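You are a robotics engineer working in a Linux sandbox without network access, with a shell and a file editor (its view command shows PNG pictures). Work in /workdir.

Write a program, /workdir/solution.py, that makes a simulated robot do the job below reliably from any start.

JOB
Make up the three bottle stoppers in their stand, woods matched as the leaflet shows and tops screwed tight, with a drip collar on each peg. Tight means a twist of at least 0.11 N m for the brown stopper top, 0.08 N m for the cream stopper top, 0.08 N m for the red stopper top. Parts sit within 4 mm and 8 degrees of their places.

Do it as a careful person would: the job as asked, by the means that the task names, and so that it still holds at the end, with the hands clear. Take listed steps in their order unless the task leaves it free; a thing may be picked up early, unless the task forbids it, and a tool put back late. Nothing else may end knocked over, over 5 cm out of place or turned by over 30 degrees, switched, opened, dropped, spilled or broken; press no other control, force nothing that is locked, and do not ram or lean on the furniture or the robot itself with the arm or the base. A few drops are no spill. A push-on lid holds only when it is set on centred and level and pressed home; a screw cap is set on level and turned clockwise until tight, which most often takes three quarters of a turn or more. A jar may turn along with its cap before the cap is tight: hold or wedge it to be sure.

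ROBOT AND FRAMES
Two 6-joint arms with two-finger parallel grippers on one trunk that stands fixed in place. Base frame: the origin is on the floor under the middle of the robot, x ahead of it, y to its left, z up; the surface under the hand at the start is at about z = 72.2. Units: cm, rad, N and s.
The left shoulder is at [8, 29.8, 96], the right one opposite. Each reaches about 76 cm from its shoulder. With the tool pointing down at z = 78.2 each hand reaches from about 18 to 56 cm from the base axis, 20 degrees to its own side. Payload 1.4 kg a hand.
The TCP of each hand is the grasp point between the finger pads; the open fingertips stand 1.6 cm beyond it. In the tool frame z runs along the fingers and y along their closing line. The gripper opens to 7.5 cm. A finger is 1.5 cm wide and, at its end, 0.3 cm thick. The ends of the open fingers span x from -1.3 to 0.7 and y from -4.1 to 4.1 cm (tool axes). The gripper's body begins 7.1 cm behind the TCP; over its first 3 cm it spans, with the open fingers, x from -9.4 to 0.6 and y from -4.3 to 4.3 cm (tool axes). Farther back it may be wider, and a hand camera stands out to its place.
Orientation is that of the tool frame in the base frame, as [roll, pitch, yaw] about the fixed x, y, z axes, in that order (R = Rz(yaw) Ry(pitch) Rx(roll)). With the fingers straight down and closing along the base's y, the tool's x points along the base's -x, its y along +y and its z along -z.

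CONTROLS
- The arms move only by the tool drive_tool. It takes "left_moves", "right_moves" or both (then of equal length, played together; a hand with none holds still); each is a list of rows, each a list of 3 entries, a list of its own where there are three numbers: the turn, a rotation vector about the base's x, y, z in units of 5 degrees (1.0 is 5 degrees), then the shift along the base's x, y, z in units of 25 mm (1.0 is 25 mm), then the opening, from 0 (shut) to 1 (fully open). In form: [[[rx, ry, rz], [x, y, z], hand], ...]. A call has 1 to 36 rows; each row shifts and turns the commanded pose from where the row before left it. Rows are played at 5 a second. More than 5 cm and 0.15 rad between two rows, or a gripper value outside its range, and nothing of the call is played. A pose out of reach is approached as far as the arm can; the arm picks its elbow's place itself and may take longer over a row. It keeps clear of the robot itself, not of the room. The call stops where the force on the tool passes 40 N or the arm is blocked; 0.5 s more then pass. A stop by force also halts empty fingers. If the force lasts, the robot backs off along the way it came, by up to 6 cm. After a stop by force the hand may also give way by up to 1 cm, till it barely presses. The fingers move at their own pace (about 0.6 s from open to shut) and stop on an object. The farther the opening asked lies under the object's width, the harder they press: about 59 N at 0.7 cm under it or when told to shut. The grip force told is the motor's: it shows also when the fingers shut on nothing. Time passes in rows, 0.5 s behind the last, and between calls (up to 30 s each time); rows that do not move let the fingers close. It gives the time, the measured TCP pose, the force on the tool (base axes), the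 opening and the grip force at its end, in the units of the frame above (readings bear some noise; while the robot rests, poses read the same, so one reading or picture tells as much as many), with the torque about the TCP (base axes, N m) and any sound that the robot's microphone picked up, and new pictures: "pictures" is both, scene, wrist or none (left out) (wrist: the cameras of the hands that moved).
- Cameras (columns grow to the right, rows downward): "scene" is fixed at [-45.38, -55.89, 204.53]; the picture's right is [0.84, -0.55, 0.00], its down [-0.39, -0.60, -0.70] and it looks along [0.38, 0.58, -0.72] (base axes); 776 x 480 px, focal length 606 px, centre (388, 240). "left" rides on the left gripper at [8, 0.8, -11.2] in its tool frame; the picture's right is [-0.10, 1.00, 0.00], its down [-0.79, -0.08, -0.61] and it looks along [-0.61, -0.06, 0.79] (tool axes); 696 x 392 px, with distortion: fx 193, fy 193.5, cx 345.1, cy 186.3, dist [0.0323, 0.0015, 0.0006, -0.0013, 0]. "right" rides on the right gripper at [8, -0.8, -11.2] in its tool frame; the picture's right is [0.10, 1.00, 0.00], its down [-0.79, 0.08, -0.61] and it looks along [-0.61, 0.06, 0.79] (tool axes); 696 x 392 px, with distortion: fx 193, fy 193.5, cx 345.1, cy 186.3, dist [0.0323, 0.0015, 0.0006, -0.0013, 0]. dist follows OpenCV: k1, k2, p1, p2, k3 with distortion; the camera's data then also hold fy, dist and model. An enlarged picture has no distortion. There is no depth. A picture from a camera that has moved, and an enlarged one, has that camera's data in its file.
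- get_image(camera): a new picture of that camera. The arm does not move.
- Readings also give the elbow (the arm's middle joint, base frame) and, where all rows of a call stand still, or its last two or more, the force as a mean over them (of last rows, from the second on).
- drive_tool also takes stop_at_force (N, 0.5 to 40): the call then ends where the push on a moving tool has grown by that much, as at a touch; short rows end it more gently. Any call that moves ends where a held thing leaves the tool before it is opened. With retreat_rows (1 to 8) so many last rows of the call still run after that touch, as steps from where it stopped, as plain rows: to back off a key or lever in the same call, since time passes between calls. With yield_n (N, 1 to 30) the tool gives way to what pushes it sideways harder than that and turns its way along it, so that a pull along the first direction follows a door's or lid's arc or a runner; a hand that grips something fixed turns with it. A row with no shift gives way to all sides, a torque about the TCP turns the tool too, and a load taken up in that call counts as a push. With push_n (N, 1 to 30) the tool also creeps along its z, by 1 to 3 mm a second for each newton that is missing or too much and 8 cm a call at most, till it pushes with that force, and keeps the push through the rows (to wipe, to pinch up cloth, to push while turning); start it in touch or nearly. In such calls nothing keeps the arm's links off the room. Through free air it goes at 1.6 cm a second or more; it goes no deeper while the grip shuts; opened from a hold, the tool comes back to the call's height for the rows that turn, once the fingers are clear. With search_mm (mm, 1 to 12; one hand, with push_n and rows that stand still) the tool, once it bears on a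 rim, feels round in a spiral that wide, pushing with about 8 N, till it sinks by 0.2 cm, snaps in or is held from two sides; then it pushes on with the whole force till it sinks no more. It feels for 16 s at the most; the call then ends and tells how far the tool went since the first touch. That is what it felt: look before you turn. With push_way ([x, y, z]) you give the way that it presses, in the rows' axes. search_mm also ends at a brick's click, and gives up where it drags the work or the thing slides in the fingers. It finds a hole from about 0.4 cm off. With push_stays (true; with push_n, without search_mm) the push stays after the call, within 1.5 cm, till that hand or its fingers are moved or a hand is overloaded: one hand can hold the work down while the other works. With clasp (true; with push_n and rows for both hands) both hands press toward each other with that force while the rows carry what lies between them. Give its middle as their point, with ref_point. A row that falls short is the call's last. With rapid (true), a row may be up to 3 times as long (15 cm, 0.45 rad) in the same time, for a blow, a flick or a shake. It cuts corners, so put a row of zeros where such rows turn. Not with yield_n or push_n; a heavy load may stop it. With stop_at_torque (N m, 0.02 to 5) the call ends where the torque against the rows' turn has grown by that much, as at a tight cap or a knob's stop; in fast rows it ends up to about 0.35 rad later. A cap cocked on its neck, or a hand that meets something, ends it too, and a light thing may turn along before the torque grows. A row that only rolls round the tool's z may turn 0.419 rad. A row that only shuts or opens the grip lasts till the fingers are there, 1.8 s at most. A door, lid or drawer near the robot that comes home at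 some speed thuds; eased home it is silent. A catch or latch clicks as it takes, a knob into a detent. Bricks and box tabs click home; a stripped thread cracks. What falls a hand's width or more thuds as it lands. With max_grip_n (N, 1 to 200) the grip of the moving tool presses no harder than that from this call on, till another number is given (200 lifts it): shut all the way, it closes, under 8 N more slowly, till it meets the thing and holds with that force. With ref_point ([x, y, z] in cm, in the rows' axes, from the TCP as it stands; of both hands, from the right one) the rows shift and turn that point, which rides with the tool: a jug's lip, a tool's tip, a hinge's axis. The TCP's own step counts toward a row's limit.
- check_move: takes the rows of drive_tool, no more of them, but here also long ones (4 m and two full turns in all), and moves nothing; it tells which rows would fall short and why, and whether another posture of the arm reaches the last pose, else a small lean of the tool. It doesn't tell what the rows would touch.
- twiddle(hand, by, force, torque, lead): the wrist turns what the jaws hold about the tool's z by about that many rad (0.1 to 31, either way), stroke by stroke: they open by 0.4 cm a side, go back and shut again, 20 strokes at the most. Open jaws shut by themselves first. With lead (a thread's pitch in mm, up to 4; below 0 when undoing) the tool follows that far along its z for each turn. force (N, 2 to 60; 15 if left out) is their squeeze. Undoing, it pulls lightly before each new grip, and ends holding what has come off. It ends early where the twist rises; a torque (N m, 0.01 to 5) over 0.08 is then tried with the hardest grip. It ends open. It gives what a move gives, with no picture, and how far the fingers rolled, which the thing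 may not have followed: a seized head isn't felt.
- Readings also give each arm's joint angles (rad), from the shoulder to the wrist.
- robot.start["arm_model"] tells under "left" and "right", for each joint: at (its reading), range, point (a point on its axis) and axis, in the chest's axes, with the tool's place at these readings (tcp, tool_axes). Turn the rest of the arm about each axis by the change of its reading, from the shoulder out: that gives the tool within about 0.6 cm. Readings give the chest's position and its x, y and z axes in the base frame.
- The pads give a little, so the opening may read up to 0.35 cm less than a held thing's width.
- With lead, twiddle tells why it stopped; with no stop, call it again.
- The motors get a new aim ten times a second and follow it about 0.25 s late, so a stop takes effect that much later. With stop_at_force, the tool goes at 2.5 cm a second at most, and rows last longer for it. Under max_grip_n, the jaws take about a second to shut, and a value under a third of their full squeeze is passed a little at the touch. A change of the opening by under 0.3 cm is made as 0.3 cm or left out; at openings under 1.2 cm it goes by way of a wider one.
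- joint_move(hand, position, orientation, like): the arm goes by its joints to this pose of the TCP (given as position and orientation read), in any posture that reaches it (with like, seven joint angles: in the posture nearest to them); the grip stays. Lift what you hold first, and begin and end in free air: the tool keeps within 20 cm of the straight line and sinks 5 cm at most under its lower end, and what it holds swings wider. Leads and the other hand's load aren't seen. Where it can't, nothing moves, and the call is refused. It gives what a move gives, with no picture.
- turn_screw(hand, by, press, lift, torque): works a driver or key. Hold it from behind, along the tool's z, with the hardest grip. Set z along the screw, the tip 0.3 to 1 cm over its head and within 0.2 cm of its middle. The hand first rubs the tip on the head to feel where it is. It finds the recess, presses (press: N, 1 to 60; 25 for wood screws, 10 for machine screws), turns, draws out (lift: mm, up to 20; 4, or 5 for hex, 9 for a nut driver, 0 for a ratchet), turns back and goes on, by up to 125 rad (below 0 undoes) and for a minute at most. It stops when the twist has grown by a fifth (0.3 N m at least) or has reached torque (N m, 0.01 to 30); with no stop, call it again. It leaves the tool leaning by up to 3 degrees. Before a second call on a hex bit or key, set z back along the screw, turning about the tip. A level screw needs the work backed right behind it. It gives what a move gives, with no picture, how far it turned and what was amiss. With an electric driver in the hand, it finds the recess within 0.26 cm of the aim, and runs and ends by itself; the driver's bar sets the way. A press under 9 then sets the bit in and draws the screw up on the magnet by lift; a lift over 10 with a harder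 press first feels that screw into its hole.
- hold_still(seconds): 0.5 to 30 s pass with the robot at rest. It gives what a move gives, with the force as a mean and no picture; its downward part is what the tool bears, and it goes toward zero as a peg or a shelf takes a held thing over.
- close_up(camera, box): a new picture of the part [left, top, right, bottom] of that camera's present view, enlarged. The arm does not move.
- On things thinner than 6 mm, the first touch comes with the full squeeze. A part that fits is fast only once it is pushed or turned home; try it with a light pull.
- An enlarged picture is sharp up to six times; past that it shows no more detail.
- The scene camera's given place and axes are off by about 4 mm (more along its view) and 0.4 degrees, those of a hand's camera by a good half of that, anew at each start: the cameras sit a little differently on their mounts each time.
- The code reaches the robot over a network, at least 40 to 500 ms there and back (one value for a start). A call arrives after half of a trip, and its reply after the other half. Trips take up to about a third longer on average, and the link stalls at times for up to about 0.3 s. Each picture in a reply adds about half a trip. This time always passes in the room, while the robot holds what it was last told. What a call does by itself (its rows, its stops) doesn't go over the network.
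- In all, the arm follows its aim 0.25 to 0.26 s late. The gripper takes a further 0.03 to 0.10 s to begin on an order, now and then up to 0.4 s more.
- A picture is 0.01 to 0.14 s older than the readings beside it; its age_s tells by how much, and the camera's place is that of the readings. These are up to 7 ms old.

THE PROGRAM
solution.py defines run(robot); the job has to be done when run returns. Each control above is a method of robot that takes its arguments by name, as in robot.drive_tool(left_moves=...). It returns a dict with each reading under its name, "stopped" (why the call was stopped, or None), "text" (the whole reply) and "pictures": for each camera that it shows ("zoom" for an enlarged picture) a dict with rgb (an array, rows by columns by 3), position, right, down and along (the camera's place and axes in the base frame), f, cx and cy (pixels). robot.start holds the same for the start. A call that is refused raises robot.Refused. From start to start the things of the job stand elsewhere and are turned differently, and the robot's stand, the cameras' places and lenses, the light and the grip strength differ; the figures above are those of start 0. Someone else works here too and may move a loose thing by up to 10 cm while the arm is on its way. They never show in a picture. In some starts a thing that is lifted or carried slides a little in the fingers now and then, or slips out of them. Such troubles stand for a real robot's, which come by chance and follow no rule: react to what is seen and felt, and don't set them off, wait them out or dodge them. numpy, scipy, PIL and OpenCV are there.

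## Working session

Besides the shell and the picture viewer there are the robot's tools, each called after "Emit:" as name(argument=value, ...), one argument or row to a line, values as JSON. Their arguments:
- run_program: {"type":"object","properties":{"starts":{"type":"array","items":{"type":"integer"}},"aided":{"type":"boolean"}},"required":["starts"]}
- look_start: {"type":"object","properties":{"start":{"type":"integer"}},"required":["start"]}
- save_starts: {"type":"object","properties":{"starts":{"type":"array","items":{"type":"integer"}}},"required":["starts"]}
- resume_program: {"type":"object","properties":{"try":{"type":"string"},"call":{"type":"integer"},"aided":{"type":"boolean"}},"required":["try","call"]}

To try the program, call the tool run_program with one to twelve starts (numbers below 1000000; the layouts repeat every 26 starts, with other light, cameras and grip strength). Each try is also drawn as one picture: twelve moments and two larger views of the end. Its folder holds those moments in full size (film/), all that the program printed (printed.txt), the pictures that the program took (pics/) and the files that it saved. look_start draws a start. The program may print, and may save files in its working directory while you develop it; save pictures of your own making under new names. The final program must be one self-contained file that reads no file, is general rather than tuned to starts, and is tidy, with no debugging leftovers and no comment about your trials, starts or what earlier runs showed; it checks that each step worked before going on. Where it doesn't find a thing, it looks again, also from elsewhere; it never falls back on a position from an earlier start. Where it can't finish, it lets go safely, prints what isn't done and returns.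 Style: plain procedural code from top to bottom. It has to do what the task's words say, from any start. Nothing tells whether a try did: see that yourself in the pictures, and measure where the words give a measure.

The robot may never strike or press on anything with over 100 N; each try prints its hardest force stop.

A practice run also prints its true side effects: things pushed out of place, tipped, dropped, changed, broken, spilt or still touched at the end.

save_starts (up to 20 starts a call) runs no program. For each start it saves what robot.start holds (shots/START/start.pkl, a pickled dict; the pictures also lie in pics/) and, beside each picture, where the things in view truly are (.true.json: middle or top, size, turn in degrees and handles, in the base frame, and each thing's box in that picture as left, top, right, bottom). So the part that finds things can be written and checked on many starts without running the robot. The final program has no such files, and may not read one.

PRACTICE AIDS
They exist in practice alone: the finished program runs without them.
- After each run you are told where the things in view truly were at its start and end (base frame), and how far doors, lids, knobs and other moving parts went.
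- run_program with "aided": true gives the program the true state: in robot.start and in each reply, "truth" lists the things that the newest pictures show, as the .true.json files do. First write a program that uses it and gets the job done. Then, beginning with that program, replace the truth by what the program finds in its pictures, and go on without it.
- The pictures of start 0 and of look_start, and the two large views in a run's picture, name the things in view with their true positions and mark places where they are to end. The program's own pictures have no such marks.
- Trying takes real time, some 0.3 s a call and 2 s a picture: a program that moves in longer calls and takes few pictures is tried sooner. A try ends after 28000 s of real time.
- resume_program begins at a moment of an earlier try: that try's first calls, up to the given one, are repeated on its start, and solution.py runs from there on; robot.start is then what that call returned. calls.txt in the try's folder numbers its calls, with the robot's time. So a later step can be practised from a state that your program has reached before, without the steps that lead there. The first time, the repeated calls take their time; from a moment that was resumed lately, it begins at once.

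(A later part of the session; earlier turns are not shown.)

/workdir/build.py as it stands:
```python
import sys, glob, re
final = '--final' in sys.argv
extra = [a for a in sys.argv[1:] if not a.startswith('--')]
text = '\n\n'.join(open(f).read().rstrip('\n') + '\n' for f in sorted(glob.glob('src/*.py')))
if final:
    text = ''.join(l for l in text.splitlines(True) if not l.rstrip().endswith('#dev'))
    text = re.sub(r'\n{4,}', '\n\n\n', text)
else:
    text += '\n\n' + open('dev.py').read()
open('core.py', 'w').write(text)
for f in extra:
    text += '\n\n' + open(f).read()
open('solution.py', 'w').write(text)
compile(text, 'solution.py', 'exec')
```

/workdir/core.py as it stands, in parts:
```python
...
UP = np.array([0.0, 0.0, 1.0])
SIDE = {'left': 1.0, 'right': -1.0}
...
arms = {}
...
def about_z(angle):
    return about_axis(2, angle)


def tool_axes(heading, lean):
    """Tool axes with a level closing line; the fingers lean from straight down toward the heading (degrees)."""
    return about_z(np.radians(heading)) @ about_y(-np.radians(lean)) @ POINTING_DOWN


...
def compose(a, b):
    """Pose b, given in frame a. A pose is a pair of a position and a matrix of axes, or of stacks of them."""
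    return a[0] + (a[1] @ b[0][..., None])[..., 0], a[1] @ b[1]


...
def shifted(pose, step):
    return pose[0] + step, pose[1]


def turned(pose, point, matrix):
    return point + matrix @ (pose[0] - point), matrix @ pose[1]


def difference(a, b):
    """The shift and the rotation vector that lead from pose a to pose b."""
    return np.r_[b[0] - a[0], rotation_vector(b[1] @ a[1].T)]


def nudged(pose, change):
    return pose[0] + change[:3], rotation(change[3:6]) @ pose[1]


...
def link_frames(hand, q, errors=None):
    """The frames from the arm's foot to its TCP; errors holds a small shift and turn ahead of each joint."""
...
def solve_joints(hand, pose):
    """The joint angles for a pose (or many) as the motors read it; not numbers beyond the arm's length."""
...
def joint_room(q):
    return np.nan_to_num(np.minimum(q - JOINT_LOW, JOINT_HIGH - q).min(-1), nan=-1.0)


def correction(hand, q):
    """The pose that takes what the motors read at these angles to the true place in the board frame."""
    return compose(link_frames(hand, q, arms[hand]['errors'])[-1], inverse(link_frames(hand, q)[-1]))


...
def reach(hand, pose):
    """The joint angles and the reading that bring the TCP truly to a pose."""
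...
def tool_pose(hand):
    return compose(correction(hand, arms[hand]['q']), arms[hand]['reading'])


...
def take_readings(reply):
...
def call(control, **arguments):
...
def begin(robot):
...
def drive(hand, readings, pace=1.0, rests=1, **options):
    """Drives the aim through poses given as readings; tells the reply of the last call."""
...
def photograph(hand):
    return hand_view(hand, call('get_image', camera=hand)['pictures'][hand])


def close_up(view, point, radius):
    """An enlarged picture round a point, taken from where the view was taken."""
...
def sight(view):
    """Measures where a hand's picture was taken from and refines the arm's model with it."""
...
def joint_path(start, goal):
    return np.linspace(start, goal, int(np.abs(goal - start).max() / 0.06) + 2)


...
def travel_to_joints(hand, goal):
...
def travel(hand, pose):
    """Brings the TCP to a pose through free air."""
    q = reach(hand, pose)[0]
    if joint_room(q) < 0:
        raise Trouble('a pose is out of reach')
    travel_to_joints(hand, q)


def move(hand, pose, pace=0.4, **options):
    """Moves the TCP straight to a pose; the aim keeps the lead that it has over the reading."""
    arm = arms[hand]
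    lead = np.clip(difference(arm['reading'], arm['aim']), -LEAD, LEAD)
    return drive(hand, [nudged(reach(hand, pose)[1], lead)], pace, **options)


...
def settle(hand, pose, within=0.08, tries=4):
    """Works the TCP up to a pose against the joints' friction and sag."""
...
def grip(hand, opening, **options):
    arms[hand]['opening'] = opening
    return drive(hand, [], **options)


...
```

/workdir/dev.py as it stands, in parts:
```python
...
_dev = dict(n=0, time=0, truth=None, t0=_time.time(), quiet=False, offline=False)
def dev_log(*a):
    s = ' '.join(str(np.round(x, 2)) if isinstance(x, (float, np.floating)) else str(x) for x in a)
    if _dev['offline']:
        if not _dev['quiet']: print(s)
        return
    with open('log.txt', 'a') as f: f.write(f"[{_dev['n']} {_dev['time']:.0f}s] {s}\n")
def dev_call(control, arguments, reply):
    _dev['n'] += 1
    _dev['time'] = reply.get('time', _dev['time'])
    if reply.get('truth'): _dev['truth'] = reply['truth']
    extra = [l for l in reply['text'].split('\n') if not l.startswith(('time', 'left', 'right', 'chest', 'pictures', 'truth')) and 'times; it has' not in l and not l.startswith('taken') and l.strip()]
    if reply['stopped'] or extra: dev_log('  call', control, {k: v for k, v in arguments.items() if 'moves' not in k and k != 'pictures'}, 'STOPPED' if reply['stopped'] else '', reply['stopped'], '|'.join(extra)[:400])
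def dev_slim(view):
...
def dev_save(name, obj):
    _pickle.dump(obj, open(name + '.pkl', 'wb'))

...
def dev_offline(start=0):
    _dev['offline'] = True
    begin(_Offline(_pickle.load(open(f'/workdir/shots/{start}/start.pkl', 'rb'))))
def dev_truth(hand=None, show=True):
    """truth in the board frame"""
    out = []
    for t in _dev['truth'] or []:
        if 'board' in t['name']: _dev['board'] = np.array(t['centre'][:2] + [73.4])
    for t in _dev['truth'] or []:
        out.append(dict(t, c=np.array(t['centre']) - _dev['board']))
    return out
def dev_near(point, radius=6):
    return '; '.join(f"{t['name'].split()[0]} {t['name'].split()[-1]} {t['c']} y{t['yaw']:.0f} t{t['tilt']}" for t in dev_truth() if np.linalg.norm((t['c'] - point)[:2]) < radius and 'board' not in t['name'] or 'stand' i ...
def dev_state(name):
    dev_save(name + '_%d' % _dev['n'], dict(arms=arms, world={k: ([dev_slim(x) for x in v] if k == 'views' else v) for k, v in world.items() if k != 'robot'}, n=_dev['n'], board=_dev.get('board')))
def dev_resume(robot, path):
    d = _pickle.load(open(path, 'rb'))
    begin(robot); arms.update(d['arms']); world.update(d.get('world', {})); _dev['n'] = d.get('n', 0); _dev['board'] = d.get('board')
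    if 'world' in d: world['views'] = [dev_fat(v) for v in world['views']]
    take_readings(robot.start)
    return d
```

View /workdir/runs/009_start2/film.png

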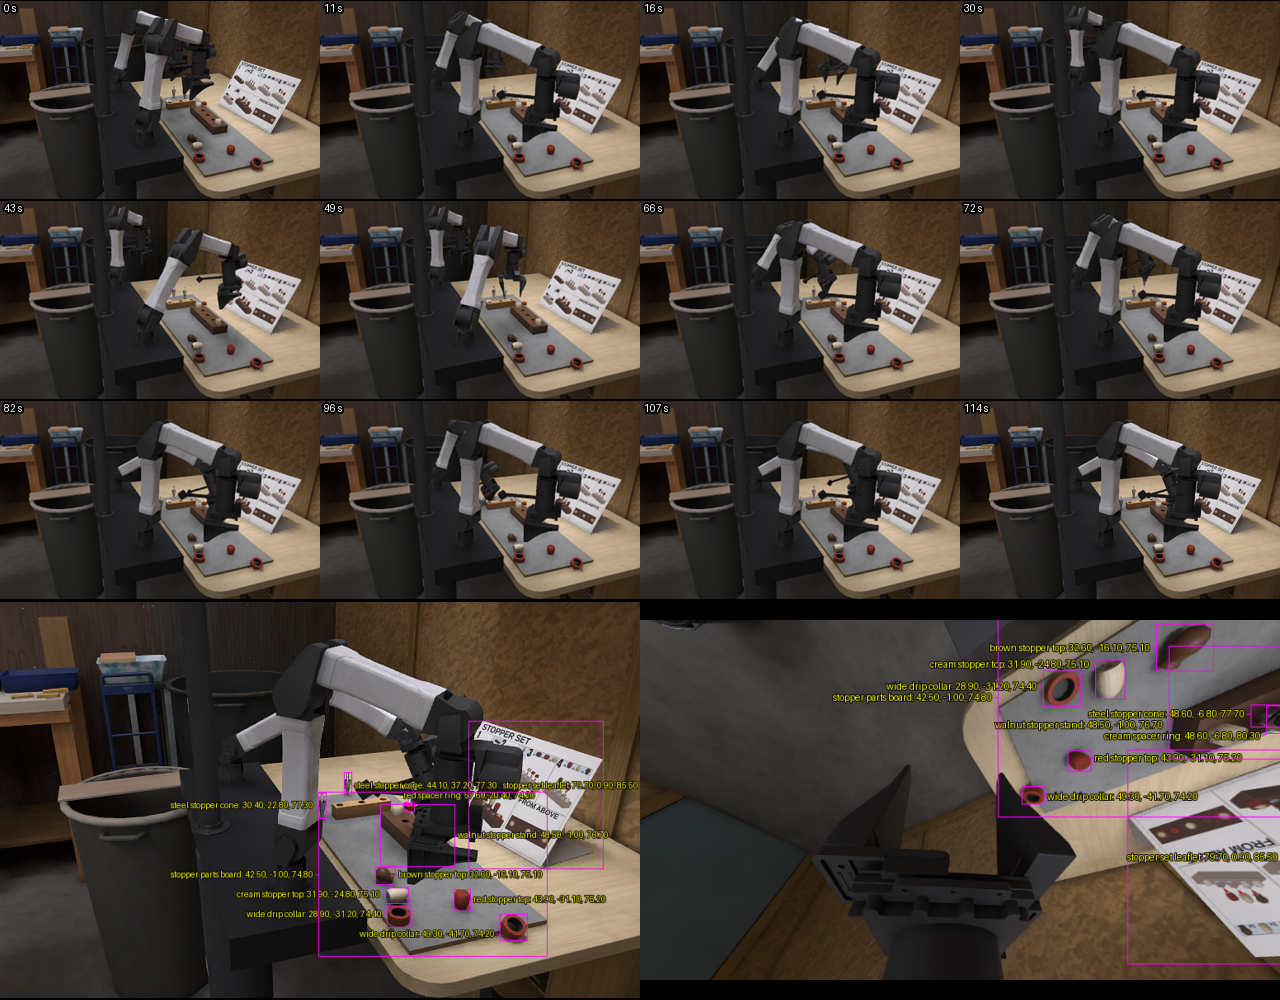

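```bash
cd /workdir; cat > mont.py <<'E'
import sys,cv2,glob,numpy as np
# mont.py dir cols scale names...
d=sys.argv[1]; cols=int(sys.argv[2]); sc=float(sys.argv[3])
ims=[]
for n in sys.argv[4:]:
    for f in sorted(glob.glob(f'{d}/{n}*.png')):
        im=cv2.resize(cv2.imread(f),(int(696*sc),int(392*sc)),interpolation=cv2.INTER_AREA); cv2.putText(im,f.split('/')[-1][:-4],(3,12),0,0.45,(255,0,255)); ims.append(im)
while len(ims)%cols: ims.append(ims[0]*0)
cv2.imwrite('/workdir/v/m.png',np.vstack([np.hstack(ims[i:i+cols]) for i in range(0,len(ims),cols)]))
E
python mont.py runs/009_start2/pics 2 0.9 048 059 068 077 101 105
```

```text
(no output)
```

View /workdir/v/m.png

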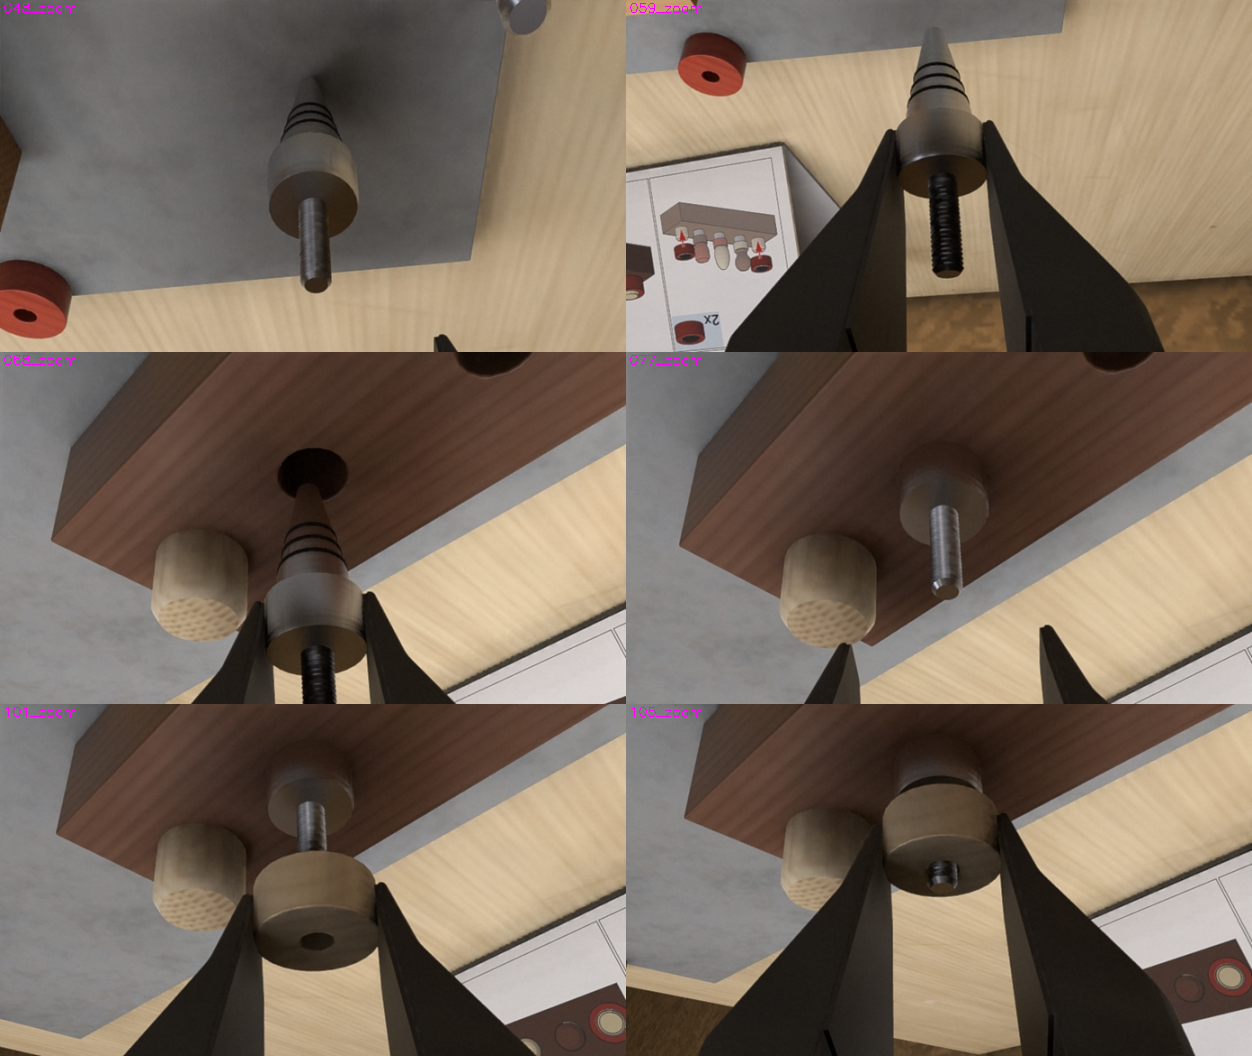

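```bash
cd /workdir; ls runs/009_start2/*.pkl; tail -3 runs/009_start2/calls.txt; python - <<'E'
s=open('/workdir/dev.py').read()
s=s.replace("""'STOPPED' if reply['stopped'] else '', reply['stopped'], '|'.join(extra)[:400])""","""'STOPPED' if reply['stopped'] else '', '|'.join(extra)[:300])""")
s+='''
def look(hand, point, tag, zoom=None, see=True):
    v = photograph(hand)
    if see: sight(v)
    dev_log(tag, 'tcp', tool_pose(hand)[0], 'w', arms[hand]['width'], dev_near(point))
    if zoom is not None: close_up(v, zoom, 4)
    return v
def force(hand, r): return np.r_[r[hand+'_ft_force'], r[hand+'_ft_torque']]
def gp(axis_point, heading, lean, pad=1.0):
    R = tool_axes(heading, lean)
    return axis_point - pad*R[:, 2], R
def dev_park(hand):
    s = SIDE[hand]; travel_to_joints(hand, solve_joints(hand, (np.array([22, 48*s, 97.]), tool_axes(35*s, 0))))
'''
open('/workdir/dev.py','w').write(s)
E
cat > exp4.py <<'E'
def run(robot):
    dev_resume(robot, '/workdir/runs/009_start2/ringdown_87.pkl')
    hand = 'left'; hole = np.array([6, -5.8, 4.2])
    grip(hand, 5); move(hand, shifted(tool_pose(hand), 6*UP)); look(hand, hole, 'ring left')
    dev_park(hand)
    hand = 'right'
    top = np.array([43.9, -31.1, 73.4]) - _dev['board']
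    G = gp(top + 2.3*UP, 0, 25, 0.6)
    arms[hand]['opening'] = 5.4
    travel(hand, shifted(G, 6*UP)); look(hand, top, 'hover', top+2*UP)
    move(hand, G); settle(hand, G)
    r = grip(hand, 0, max_grip_n=30); look(hand, top, 'gripped')
    move(hand, shifted(G, 12*UP)); look(hand, top, 'lifted', tool_pose(hand)[0])
    P = gp(hole + (3.0+2.3)*UP, 65, 25, 0.6)
    travel(hand, shifted(P, 7*UP))
    H = shifted(P, 1.7*UP)
    move(hand, H); look(hand, hole, 'over'); settle(hand, H); look(hand, hole, 'over2', hole+4*UP)
    dev_state('topover')
    for z in (1.2, 0.8, 0.5, 0.2, -0.1, -0.4):
        r = drive(hand, [shifted(arms[hand]['aim'], (z-1.7 if z == 1.2 else z-last)*UP)], 0.2); last = z
        look(hand, hole, f'z {z} {force(hand, r)}', see=False)
    close_up(photograph(hand), hole+4*UP, 4)
    dev_state('topdown')
    centre = compose(arms[hand]['aim'], (np.array([0, 0, 0.6]), np.eye(3)))[0]
    up = correction(hand, arms[hand]['q'])[1].T @ UP
    aim0 = arms[hand]['aim']; T0 = tool_pose(hand); lead = difference(arms[hand]['reading'], aim0)
    for a in range(15, 91, 15):
        r = drive(hand, [nudged(reach(hand, turned(T0, hole, about_z(-math.radians(b))))[1], lead) for b in (a-10, a-5, a)], 0.5)
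        look(hand, hole, f'turn {a} {force(hand, r)}', see=False)
    close_up(photograph(hand), hole+4*UP, 4)
    dev_state('turned')
E
python build.py exp4.py; python - <<'E'
import sys,time; sys.path.insert(0,'/workdir')
from core import *
import pickle
d=pickle.load(open(f'/workdir/runs/008_start2/survey.pkl','rb'))
dev_offline(2); arms.update(d['arms'])
for h in (-35,-25,0,30,65,75): print(h,joint_room(reach('right',gp(np.array([6,-5.8,9.5]),h,25,0.6))[0]))
E
```

```text
runs/009_start2/cone_63.pkl
runs/009_start2/ringdown_87.pkl
runs/009_start2/ringover_84.pkl
85 113.9 s drive_tool
86 114.0 s get_image
87 114.1 s close_up
-35 0.6227059010549185
-25 0.7309168682388865
0 0.930436326479549
30 1.013941484652125
65 0.8857506789873819
75 0.8058157980262526
```

Emit:
resume_program(
  try="009_start2",
  call=87,
  aided=true,
)

```text
start 2: the program ran to its end; ended at 160 s after 49 calls; force stops 0; side effects: sp top2 is still touched; picture: runs/010_start2/film.png
truly, at the start (base frame, cm): steel stopper cone middle [30.4, 22.8, 77.3], turned -42.0 degrees; cream spacer ring middle [37.8, 29.7, 74.2], turned -80.0 degrees; steel stopper cone middle [44.1, 37.2, 77.3], turned 25.0 degrees; red spacer ring middle [57.6, 20.4, 74.2], turned 48.0 degrees; steel stopper cone middle [50.1, 33.1, 77.3], turned 126.0 degrees; brown spacer ring middle [43.9, 24.9, 74.2], turned -14.0 degrees; wide drip collar middle [49.3, -41.7, 74.2], turned 159.0 degrees; wide drip collar middle [28.9, -31.2, 74.4], turned -2.0 degrees; brown stopper top middle [32.2, -16.6, 75.1], turned -25.0 degrees; cream stopper top middle [31.8, -23.3, 75.1], turned -4.0 degrees; red stopper top middle [43.9, -31.1, 75.2], turned -103.0 degrees; stopper parts board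 middle [42.5, -1.0, 74.8], turned -90.0 degrees; walnut stopper stand middle [48.5, -1.0, 76.7], turned -90.0 degrees
truly, at the end (base frame, cm): cream spacer ring middle [51.1, -9.0, 78.4], turned -151.0 degrees; steel stopper cone middle [44.1, 37.2, 77.3], turned 25.0 degrees; red spacer ring middle [57.6, 20.4, 74.2], turned 48.0 degrees; steel stopper cone middle [48.5, -6.8, 77.7], turned 81.0 degrees; wide drip collar middle [49.3, -41.7, 74.2], turned 159.0 degrees; wide drip collar middle [28.9, -31.2, 74.4], turned -2.0 degrees; brown stopper top middle [32.6, -16.1, 75.1], turned 22.0 degrees; cream stopper top middle [31.9, -24.8, 75.1], turned -89.0 degrees; red stopper top middle [49.8, -7.2, 83.5], turned -129.0 degrees; walnut stopper stand middle [48.5, -1.0, 76.7], turned -90.0 degrees; stopper parts board middle [42.5, -1.0, 74.8], turned -90.0 degrees; stopper set leaflet middle [79.7, 0.9, 85.5], turned -82.0 degrees
```

```bash
cd /workdir; d=$(ls -d runs/* | tail -1); grep -v "sight\|settle" $d/log.txt | cut -c1-330; ls $d/pics | grep zoom.png | tr '\n' ' '; python mont.py $d/pics 2 0.9 '*zoom'
```

```text
[90 116s] ring left tcp [ 5.83 -5.84 18.26] w 4.96 cream ring [ 8.6 -8.   5. ] y-151 t180; steel cone [ 6.  -5.8  4.3] y82 t0; walnut stand [6.  0.  3.3] y-90 t0
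[93 127s] hover tcp [  1.27 -30.3    8.86] w 5.41 red top [  1.4 -30.1   1.8] y-103 t0; walnut stand [6.  0.  3.3] y-90 t0
[98 131s] gripped tcp [  0.93 -30.12   2.68] w 3.23 red top [  1.4 -30.    1.9] y-104 t0; walnut stand [6.  0.  3.3] y-90 t0
[100 134s] lifted tcp [  1.02 -30.01  14.53] w 3.23 red top [  1.5 -30.1  13.7] y-104 t0; walnut stand [6.  0.  3.3] y-90 t0
[104 139s] over tcp [ 5.84 -6.12 11.96] w 3.23 cream ring [ 8.6 -8.   5. ] y-151 t180; steel cone [ 6.  -5.8  4.3] y82 t0; red top [ 6.1 -5.7 11.1] y-39 t1; walnut stand [6.  0.  3.3] y-90 t0
[107 141s] over2 tcp [ 5.9  -5.97 11.68] w 3.23 cream ring [ 8.6 -8.   5. ] y-151 t180; steel cone [ 6.  -5.8  4.3] y82 t0; red top [ 6.1 -5.5 10.8] y-39 t0; walnut stand [6.  0.  3.3] y-90 t0
[110 142s] z 1.2 [-0.7   0.8   1.3  -0.04  0.02  0.03] tcp [ 6.1  -5.86 11.47] w 3.23 cream ring [ 8.6 -8.   5. ] y-151 t180; steel cone [ 6.  -5.8  4.3] y82 t0; red top [ 6.3 -5.4 10.7] y-39 t1; walnut stand [6.  0.  3.3] y-90 t0
[112 143s] z 0.8 [ 1.6   0.7   1.1  -0.03  0.04 -0.01] tcp [ 6.1  -5.86 10.98] w 3.23 cream ring [ 8.6 -8.   5. ] y-151 t180; steel cone [ 6.  -5.8  4.3] y82 t0; red top [ 6.3 -5.4 10.2] y-39 t1; walnut stand [6.  0.  3.3] y-90 t0
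[114 144s] z 0.5 [ 3.3   0.7   3.7  -0.12  0.05  0.  ] tcp [ 6.1  -5.84 10.95] w 3.23 cream ring [ 8.6 -8.   5. ] y-151 t180; steel cone [ 6.  -5.8  4.3] y82 t0; red top [ 6.3 -5.4 10.2] y-39 t1; walnut stand [6.  0.  3.3] y-90 t0
[116 145s] z 0.2 [ 3.    1.3   4.9  -0.13  0.04  0.02] tcp [ 6.12 -5.83 10.93] w 3.23 cream ring [ 8.6 -8.   5. ] y-151 t180; steel cone [ 6.  -5.8  4.3] y82 t0; red top [ 6.3 -5.4 10.2] y-39 t1; walnut stand [6.  0.  3.3] y-90 t0
[118 146s] z -0.1 [ 2.6   0.7   7.2  -0.11  0.14  0.  ] tcp [ 6.19 -5.84 10.89] w 3.23 cream ring [ 8.6 -8.   5. ] y-151 t180; steel cone [ 6.  -5.8  4.3] y82 t0; red top [ 6.4 -5.3 10.1] y-39 t1; walnut stand [6.  0.  3.3] y-90 t0
[120 147s] z -0.4 [ 1.8   0.7   5.5  -0.1   0.07  0.03] tcp [ 6.27 -5.68 10.86] w 3.23 cream ring [ 8.6 -8.   5. ] y-151 t180; steel cone [ 6.  -5.8  4.4] y82 t1; red top [ 6.5 -5.2 10.1] y-39 t3; walnut stand [6.  0.  3.3] y-90 t0
[124 150s] turn 15 [-3.6  -1.6   3.    0.02  0.02  0.01] tcp [ 6.47 -5.57 10.85] w 3.23 cream ring [ 8.6 -8.   5. ] y-151 t180; steel cone [ 6.  -5.8  4.3] y81 t0; red top [ 6.8 -5.2 10.1] y-54 t2; walnut stand [6.  0.  3.3] y-90 t0
[126 152s] turn 30 [-6.   -3.3   4.    0.05 -0.04  0.12] tcp [ 6.63 -5.52 10.84] w 3.23 cream ring [ 8.6 -8.   5. ] y-151 t180; steel cone [ 6.  -5.8  4.3] y81 t0; red top [ 7.1 -5.2 10.1] y-69 t2; walnut stand [6.  0.  3.3] y-90 t0
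[128 154s] turn 45 [-1.2  -0.4   3.8   0.02  0.02  0.  ] tcp [ 6.77 -5.62 10.86] w 3.23 cream ring [ 8.6 -8.   5. ] y-151 t180; steel cone [ 6.  -5.8  4.3] y81 t0; red top [ 7.3 -5.5 10.1] y-84 t2; walnut stand [6.  0.  3.3] y-90 t0
[130 156s] turn 60 [2.3  1.2  3.3  0.01 0.1  0.05] tcp [ 6.86 -5.71 10.91] w 3.23 cream ring [ 8.6 -8.   5. ] y-151 t180; steel cone [ 6.  -5.8  4.3] y81 t0; red top [ 7.3 -5.7 10.1] y-99 t3; walnut stand [6.  0.  3.3] y-90 t0
[132 158s] turn 75 [-0.6  -1.5   3.5  -0.02  0.04  0.05] tcp [ 6.8  -5.77 10.9 ] w 3.23 cream ring [ 8.6 -8.   5. ] y-151 t180; steel cone [ 6.  -5.8  4.3] y81 t0; red top [ 7.3 -5.9 10.1] y-114 t2; walnut stand [6.  0.  3.3] y-90 t0
[134 160s] turn 90 [-3.1  -2.3   1.7  -0.01 -0.07  0.06] tcp [ 6.8  -5.96 10.91] w 3.23 cream ring [ 8.6 -8.   5. ] y-151 t180; steel cone [ 6.  -5.8  4.3] y81 t0; red top [ 7.3 -6.2 10.1] y-129 t3; walnut stand [6.  0.  3.3] y-90 t0
107_zoom.png 115_zoom.png 123_zoom.png 131_zoom.png 146_zoom.png 161_zoom.png 
```

View /workdir/v/m.png

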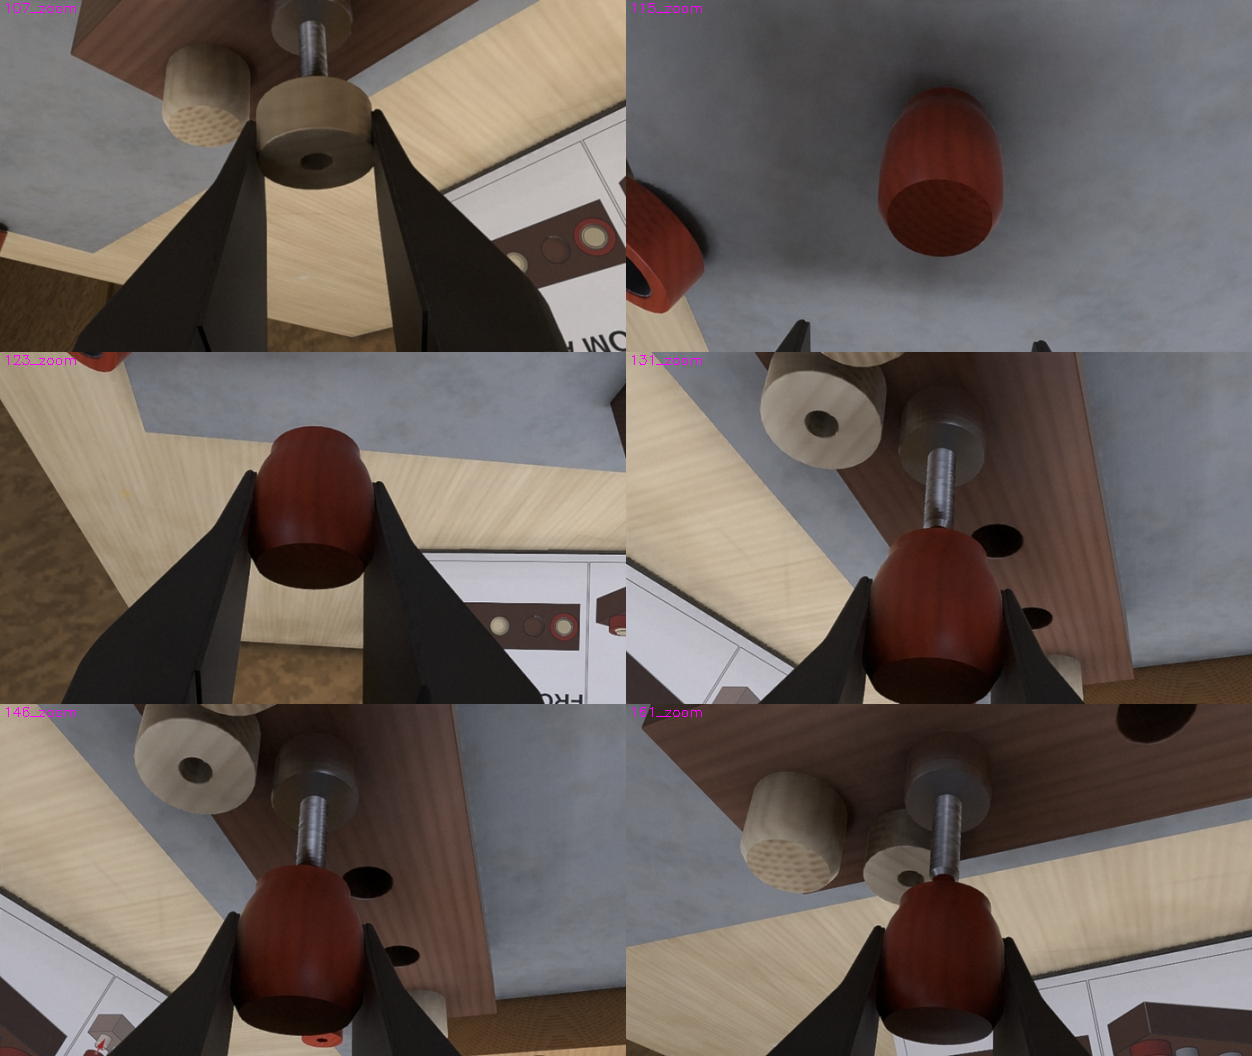

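```bash
cd /workdir; python - <<'E'
s=open('/workdir/dev.py').read()
s=s.replace("""    take_readings(robot.start)
    return d""","""    old = {h: arms[h]['reading'] for h in arms}
    take_readings(robot.start)
    for h in arms:
        off = difference(old[h], arms[h]['reading'])
        if np.abs(off).max() > 0.3: arms[h]['aim'] = arms[h]['reading']; dev_log('resume differs', h, off)
    return d""")
s+='''
def true_of(name):
    return [t for t in dev_truth() if name in t['name']]
'''
open('/workdir/dev.py','w').write(s)
E
cat > exp4.py <<'E'
def run(robot):
    dev_resume(robot, '/workdir/runs/009_start2/ringdown_87.pkl')
    hand = 'left'; hole = np.array([6, -5.8, 4.2])
    look(hand, hole, 'begin')
    c = true_of('cream spacer')[0]['c']
    H = shifted(tool_pose(hand), np.array([6.2, -5.65, 9.4]) - c)
    move(hand, H); settle(hand, H); look(hand, hole, 'over')
    r = drive(hand, [], rests=5, push_n=8, search_mm=5, push_way=[0, 0, -1]); dev_log(r['text'])
    look(hand, hole, 'searched')
    r = drive(hand, [], rests=2); look(hand, hole, 'rest')
    grip(hand, 5); look(hand, hole, 'open'); move(hand, shifted(tool_pose(hand), 6*UP)); look(hand, hole, 'ring left')
    dev_park(hand)
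    hand = 'right'
    top = np.array([43.9, -31.1, 73.4]) - _dev['board']
    G = gp(top + 2.3*UP, 0, 25, 0.6)
    arms[hand]['opening'] = 5.4
    travel(hand, shifted(G, 6*UP)); look(hand, top, 'hover')
    move(hand, G); settle(hand, G)
    r = grip(hand, 0, max_grip_n=30); look(hand, top, 'gripped')
    move(hand, shifted(G, 12*UP))
    P = gp(hole + (3.0+2.3)*UP, 65, 25, 0.6)
    travel(hand, shifted(P, 7*UP))
    H = shifted(P, 1.7*UP)
    move(hand, H); look(hand, hole, 'over')
    H = shifted(tool_pose(hand), np.array([6.1, -5.65, 10.5]) - true_of('red stopper')[0]['c'])
    settle(hand, H); look(hand, hole, 'over2', hole+4*UP)
    dev_state('topover')
    r = drive(hand, [], rests=5, push_n=8, search_mm=5, push_way=[0, 0, -1]); dev_log(r['text'])
    look(hand, hole, 'searched', hole+4*UP)
    dev_state('topdown')
    T0 = tool_pose(hand); lead = np.array([0, 0, -0.6, 0, 0, 0])
    for a in range(15, 91, 15):
        r = drive(hand, [nudged(reach(hand, turned(T0, hole, about_z(-math.radians(b))))[1], lead) for b in (a-10, a-5, a)], 0.5)
        look(hand, hole, f'turn {a} {force(hand, r)}', see=False)
    close_up(photograph(hand), hole+4*UP, 4)
    dev_state('turned')
E
python build.py exp4.py; cat > last.sh <<'E'
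d=$(ls -d /workdir/runs/* | tail -1); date; echo $d; grep -v "${1:-sight\|settle}" $d/log.txt | sed 's/; walnut stand \[6.  0.  3.3\] y-90 t0//' | cut -c1-${2:-330}; ls $d | grep pkl | tr '\n' ' '
E
```

```text
(no output)
```

Emit:
resume_program(
  try="009_start2",
  call=87,
  aided=true,
)

```text
start 2: the program ran to its end; ended at 201 s after 52 calls; force stops 0; side effects: sp top2 is still touched; picture: runs/011_start2/film.png
truly, at the start (base frame, cm): steel stopper cone middle [30.4, 22.8, 77.3], turned -42.0 degrees; cream spacer ring middle [37.8, 29.7, 74.2], turned -80.0 degrees; steel stopper cone middle [44.1, 37.2, 77.3], turned 25.0 degrees; red spacer ring middle [57.6, 20.4, 74.2], turned 48.0 degrees; steel stopper cone middle [50.1, 33.1, 77.3], turned 126.0 degrees; brown spacer ring middle [43.9, 24.9, 74.2], turned -14.0 degrees; wide drip collar middle [49.3, -41.7, 74.2], turned 159.0 degrees; wide drip collar middle [28.9, -31.2, 74.4], turned -2.0 degrees; brown stopper top middle [32.2, -16.6, 75.1], turned -25.0 degrees; cream stopper top middle [31.8, -23.3, 75.1], turned -4.0 degrees; red stopper top middle [43.9, -31.1, 75.2], turned -103.0 degrees; stopper parts board middle [42.5, -1.0, 74.8], turned -90.0 degrees; walnut stopper stand middle [48.5, -1.0, 76.7], turned -90.0 degrees
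truly, at the end (base frame, cm): cream spacer ring middle [56.0, -9.3, 74.2], turned -58.0 degrees; steel stopper cone middle [44.1, 37.2, 77.3], turned 25.0 degrees; red spacer ring middle [57.6, 20.4, 74.2], turned 48.0 degrees; steel stopper cone middle [48.1, -6.7, 77.7], turned 80.0 degrees; wide drip collar middle [49.3, -41.7, 74.2], turned 159.0 degrees; wide drip collar middle [28.9, -31.2, 74.4], turned -2.0 degrees; brown stopper top middle [32.6, -16.1, 75.1], turned 22.0 degrees; cream stopper top middle [31.8, -24.8, 75.1], turned -89.0 degrees; red stopper top middle [49.1, -8.3, 82.9], turned -130.0 degrees; walnut stopper stand middle [48.1, -0.9, 76.7], turned -91.0 degrees; stopper parts board middle [42.5, -1.0, 74.8], turned -90.0 degrees; stopper set leaflet middle [79.7, 0.9, 85.5], turned -82.0 degrees; plywood offcut middle [-19.8, 65.0, 74.9], turned 3.0 degrees
```

```bash
cd /workdir; sh last.sh "sight\|settle\|^left_\|^right_\|^chest\|^truth\|^time"
```

```text
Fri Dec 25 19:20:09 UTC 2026
/workdir/runs/011_start2
[87 0s] resume differs left [-0.08 -0.23  2.49  0.01  0.01  0.  ]
[88 0s] begin tcp [ 5.58 -5.68 10.72] w 3.07 cream ring [ 6.1 -5.9  9.3] y-118 t1; steel cone [ 6.  -5.8  4.3] y82 t0
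[94 117s] over tcp [ 5.74 -5.46 11.12] w 3.04 cream ring [ 6.2 -5.7  9.7] y-118 t0; steel cone [ 6.  -5.8  4.3] y82 t0
[95 136s]   call drive_tool {'push_n': 8, 'search_mm': 5, 'push_way': [0, 0, -1]}  the left tool went since the first touch: [-0.31, -0.02, -0.32]
[95 136s] time: 135.5
left joints allow a turn about the tool's z of: [2.094, -1.92]
the left tool went since the first touch: [-0.31, -0.02, -0.32]
[96 136s] searched tcp [ 5.21 -5.77  9.59] w 2.98 cream ring [ 6.4 -6.1  9.1] y-109 t1; steel cone [ 6.  -5.8  4.4] y82 t0
[98 136s] rest tcp [ 5.21 -5.77  9.59] w 2.98 cream ring [ 6.4 -6.1  9.1] y-109 t1; steel cone [ 6.  -5.8  4.3] y82 t0
[100 138s] open tcp [ 2.69 -4.01  5.9 ] w 4.99 steel cone [ 6.  -5.8  4.3] y82 t0
[102 139s] ring left tcp [-2.06 -1.3   5.87] w 4.99 steel cone [ 5.6 -5.7  4.3] y81 t0; walnut stand [5.6 0.2 3.3] y-91 t0
[105 151s] hover tcp [  1.35 -30.1    8.78] w 5.41 red top [  1.4 -30.1   1.8] y-103 t0; walnut stand [5.6 0.2 3.3] y-91 t0
[112 158s] gripped tcp [  1.01 -30.05   2.69] w 3.26 red top [  1.4 -30.2   1.9] y-103 t0; walnut stand [5.6 0.2 3.3] y-91 t0
[116 166s] over tcp [ 5.96 -6.02 11.93] w 3.23 steel cone [ 5.6 -5.7  4.3] y81 t0; red top [ 6.2 -5.6 10.9] y-39 t3; walnut stand [5.6 0.2 3.3] y-91 t0
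[121 170s] over2 tcp [ 5.91 -6.03 11.65] w 3.23 steel cone [ 5.6 -5.7  4.3] y81 t0; red top [ 6.1 -5.6 10.6] y-39 t3; walnut stand [5.6 0.2 3.3] y-91 t0
[123 188s]   call drive_tool {'push_n': 8, 'search_mm': 5, 'push_way': [0, 0, -1]}  the right tool went since the first touch: [-0.1, -0.03, -0.13]
[123 188s] time: 188.1
right joints allow a turn about the tool's z of: [2.793, -1.396]
the right tool went since the first touch: [-0.1, -0.03, -0.13]
[124 188s] searched tcp [ 5.77 -6.28 10.72] w 3.23 steel cone [ 5.6 -5.7  4.3] y81 t0; red top [ 6.2 -5.5 10.2] y-39 t6; walnut stand [5.6 0.1 3.3] y-91 t0
[127 190s] turn 15 [ 0.7   0.4  11.1   0.11  0.1   0.07] tcp [ 5.78 -6.38 10.65] w 3.23 steel cone [ 5.6 -5.7  4.3] y81 t0; red top [ 6.3 -5.8 10.2] y-54 t3; walnut stand [5.6 0.1 3.3] y-91 t0
[129 192s] turn 30 [-1.7  -0.2   9.5   0.12  0.06  0.03] tcp [ 5.7  -6.54 10.61] w 3.23 steel cone [ 5.6 -5.7  4.3] y81 t0; red top [ 6.3 -6.1 10.1] y-69 t1; walnut stand [5.6 0.1 3.3] y-91 t0
[131 194s] turn 45 [-0.1  -1.1  11.2   0.08  0.05  0.06] tcp [ 5.58 -6.58 10.56] w 3.23 steel cone [ 5.6 -5.7  4.3] y81 t0; red top [ 6.3 -6.4 10.1] y-84 t3; walnut stand [5.6 0.1 3.3] y-91 t0
[133 196s] turn 60 [-0.6  -0.1  10.9   0.09  0.01  0.01] tcp [ 5.54 -6.64 10.52] w 3.23 steel cone [ 5.6 -5.7  4.3] y81 t0; red top [ 6.3 -6.6 10. ] y-100 t6; walnut stand [5.6 0.1 3.3] y-91 t0
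[135 198s] turn 75 [ 2.4   0.8  10.8   0.15  0.06  0.05] tcp [ 5.68 -6.74 10.36] w 3.23 steel cone [ 5.6 -5.7  4.3] y81 t0; red top [ 6.4 -6.9  9.9] y-115 t13; walnut stand [5.6 0.1 3.3] y-91 t0
[137 201s] turn 90 [ 1.8  -0.9   8.2   0.19  0.    0.  ] tcp [ 5.87 -7.11  9.8 ] w 3.23 steel cone [ 5.6 -5.7  4.3] y80 t0; red top [ 6.6 -7.3  9.5] y-130 t29; walnut stand [5.6 0.1 3.3] y-91 t0
topdown_125.pkl topover_122.pkl turned_139.pkl 
```

```bash
cd /workdir; grep -A14 "^\[95 136s\] time" runs/011_start2/log.txt | grep -v "^right\|^chest"| cut -c1-200; grep "^\[\(8[89]\|9[0-9]\|10[0-2]\) " runs/011_start2/log.txt | grep "settle\|sight"| cut -c1-200; sed -n 88,104p runs/011_start2/calls.txt | tr '\n' ';'; ls runs/011_start2/pics | grep "png" | head -9 | tr '\n' ' '; python mont.py runs/011_start2/pics 2 0.9 '1[01]?_left' '12?_left'
```

```text
[95 136s] time: 135.5
left_position: [47.72, -7.45, 83.6]
left_orientation: [-3.129, 0.754, 2.508]
left_ft_force: [0.8, 2.3, 10.0]
left_mean force: [2.09, -1.09, 8.07]
left_ft_torque: [-0.03, -0.09, -0.03]
left_width: 2.98
left_gripper_force: 28.7
left_joint angles: [0.744, 0.759, 0.0, 1.503, 0.127, 1.634, 0.08]
left_elbow: [20.79, 16.31, 115.09]
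[88 0s] sight left True 0.27 139 0.78 [0.04 0.01 0.06 0.08 0.05 0.08] 0.53
[90 115s]   settle [0.05 0.   0.43] -> [0.   0.   0.13 0.03 0.19 0.06] lead [0.04 0.   0.34]
[91 116s]   settle [0.   0.   0.13] -> [ 0.12  0.07  0.04  0.21 -0.17  0.13] lead [0.04 0.01 0.44]
[92 116s]   settle [0.12 0.07 0.04] -> [-0.15  0.04 -0.23  0.01  0.49  0.07] lead [0.14 0.07 0.47]
[93 117s]   settle [-0.15  0.04 -0.23] -> [-0.07  0.02 -0.3   0.03  0.19 -0.05] lead [0.02 0.1  0.29]
[94 117s] sight left True 0.27 145 0.8 [ 0.01 -0.03  0.03  0.12  0.08  0.03] 0.37
[96 136s] sight left False 0.28 26 0.16 [ 0.02  0.03  0.04 -0.4   0.06  0.11] 2.31
[98 136s] sight left False 0.28 29 0.18 [ 0.05  0.04  0.03 -0.41  0.05  0.13] 2.56
[100 138s] sight left True 0.28 116 0.75 [ 0.25  0.09  0.17  0.12 -0.31  0.21] 8.37
[102 139s] sight left True 0.28 108 0.65 [ 0.19 -0.1   0.16 -0.33  0.23  0.07] 6.73
88 112.9 s get_image;89 113.9 s drive_tool;90 114.7 s drive_tool;91 115.5 s drive_tool;92 116.2 s drive_tool;93 117.0 s drive_tool;94 117.0 s get_image;95 135.5 s drive_tool;96 135.5 s get_image;97 136.5 s drive_tool;98 136.6 s get_image;99 137.6 s drive_tool;100 137.7 s get_image;101 139.1 s drive_tool;102 139.1 s get_image;103 146.6 s drive_tool;104 151.0 s drive_tool;108_zoom.png 109_left.png 115_left.png 118_left.png 120_left.png 122_left.png 124_left.png 128_right.png 136_right.png 
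```

View /workdir/v/m.png

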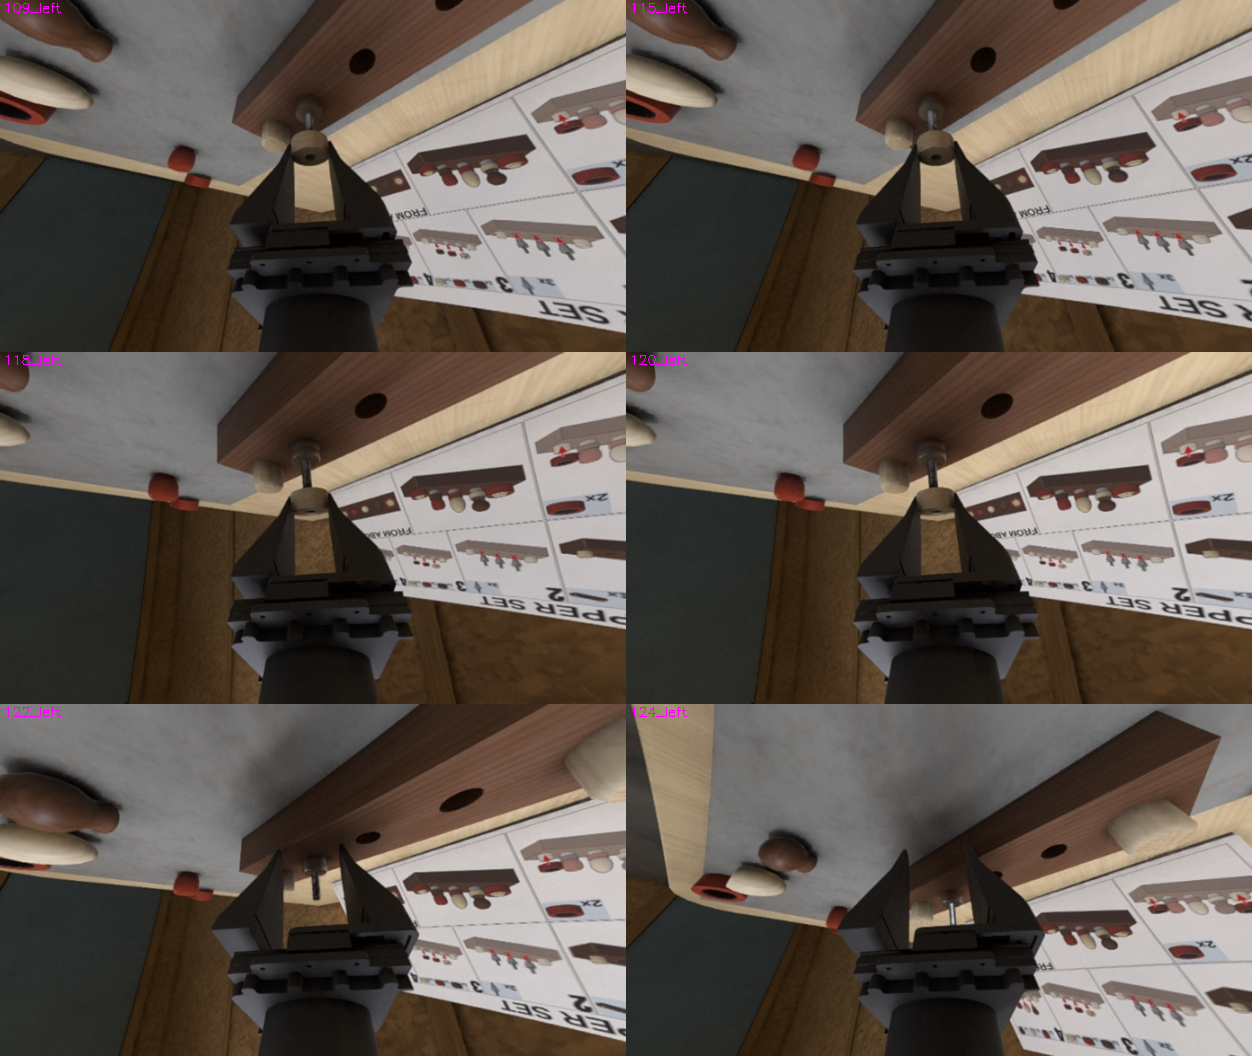

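```bash
cd /workdir
cat > exp5.py <<'E'
def run(robot):
    begin(robot); hand = 'left'; arm = arms[hand]; D = []
    def go(qs, tag, rests=0):
        steps, aim = [], arm['aim']
        for q in qs:
            p = link_frames(hand, q)[-1]; steps.append(difference(aim, p)); aim = p
        steps += [np.zeros(6)]*rests
        r = call('drive_tool', pictures='none', left_moves=[[(s[3:]/math.radians(5)).tolist(), (s[:3]/2.5).tolist(), arm['opening']/7.5] for s in steps])
        arm['aim'] = aim
        D.append((tag, qs[-1], arm['q'], solve_joints(hand, arm['reading']), force(hand, r), arm['reading'][0], r['time']))
    q0 = solve_joints(hand, (np.array([44, 5, 88.]), tool_axes(-30, 35)))
    drive(hand, list(zip(*link_frames(hand, joint_path(arm['q'], q0)[1:])[-1])))
    amp = np.array([0.012, 0.012, 0.012, 0.04, 0.04, 0.04])
    for t in list(np.linspace(0, 1, 5)) + list(np.linspace(1, -1, 13))[1:] + list(np.linspace(-1, 1, 13))[1:]:
        go([q0 + amp*t], 'tri')
    rng = np.random.default_rng(1)
    for mode in ('plain', 'dither1', 'dither2'):
        for k in range(5):
            go([q0 + amp*rng.choice([-1, 1], 6)], 'off')
            if mode == 'plain': go([q0], mode, 1)
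            elif mode == 'dither1': go([q0 + amp*0.8*(1-i/12)*(-1)**i for i in range(13)], mode)
            else: go([q0 + amp*0.7*(1-i/20)*(-1)**(i//2) for i in range(21)], mode)
    arm['opening'] = 0
    for lean in (25, 45):
        for z in (82, 76, 75.5, 75, 74.5, 74, 73.5, 73, 72.5, 73.5, 74.5, 76, 82):
            q = solve_joints(hand, (np.array([38, 8, z]), tool_axes(-30, lean)))
            drive(hand, list(zip(*link_frames(hand, joint_path(solve_joints(hand, arm['aim']), q)[1:])[-1])), 0.5)
            go([q], f'push{lean}', 3)
    dev_save('ident', D)
E
python build.py exp5.py
```

```text
(no output)
```

Emit:
run_program(
  starts=[2],
  aided=true,
)

```text
start 2: the program ran to its end; ended at 150 s after 112 calls; force stops 0; side effects: none; picture: runs/012_start2/film.png
truly, at the start (base frame, cm): steel stopper cone middle [30.4, 22.8, 77.3], turned -42.0 degrees; cream spacer ring middle [37.8, 29.7, 74.2], turned -80.0 degrees; steel stopper cone middle [44.1, 37.2, 77.3], turned 25.0 degrees; red spacer ring middle [57.6, 20.4, 74.2], turned 48.0 degrees; steel stopper cone middle [50.1, 33.1, 77.3], turned 126.0 degrees; brown spacer ring middle [43.9, 24.9, 74.2], turned -14.0 degrees; wide drip collar middle [49.3, -41.7, 74.2], turned 159.0 degrees; wide drip collar middle [28.9, -31.2, 74.4], turned -2.0 degrees; brown stopper top middle [32.2, -16.6, 75.1], turned -25.0 degrees; cream stopper top middle [31.8, -23.3, 75.1], turned -4.0 degrees; red stopper top middle [43.9, -31.1, 75.2], turned -103.0 degrees; stopper parts board middle [42.5, -1.0, 74.8], turned -90.0 degrees; walnut stopper stand middle [48.5, -1.0, 76.7], turned -90.0 degrees
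truly, at the end (base frame, cm): steel stopper cone middle [30.4, 22.8, 77.3], turned -42.0 degrees; cream spacer ring middle [37.8, 29.7, 74.2], turned -80.0 degrees; steel stopper cone middle [44.1, 37.2, 77.3], turned 25.0 degrees; red spacer ring middle [57.6, 20.4, 74.2], turned 48.0 degrees; steel stopper cone middle [50.1, 33.1, 77.3], turned 126.0 degrees; brown spacer ring middle [43.9, 24.9, 74.2], turned -14.0 degrees; wide drip collar middle [49.3, -41.7, 74.2], turned 159.0 degrees; wide drip collar middle [28.9, -31.2, 74.4], turned -2.0 degrees; brown stopper top middle [32.6, -16.1, 75.1], turned 22.0 degrees; cream stopper top middle [31.9, -25.0, 75.1], turned -89.0 degrees; red stopper top middle [43.9, -31.1, 75.2], turned -103.0 degrees; stopper parts board middle [42.5, -1.0, 74.8], turned -90.0 degrees; walnut stopper stand middle [48.5, -1.0, 76.7], turned -90.0 degrees; stopper set leaflet middle [79.7, 0.9, 85.5], turned -82.0 degrees
```

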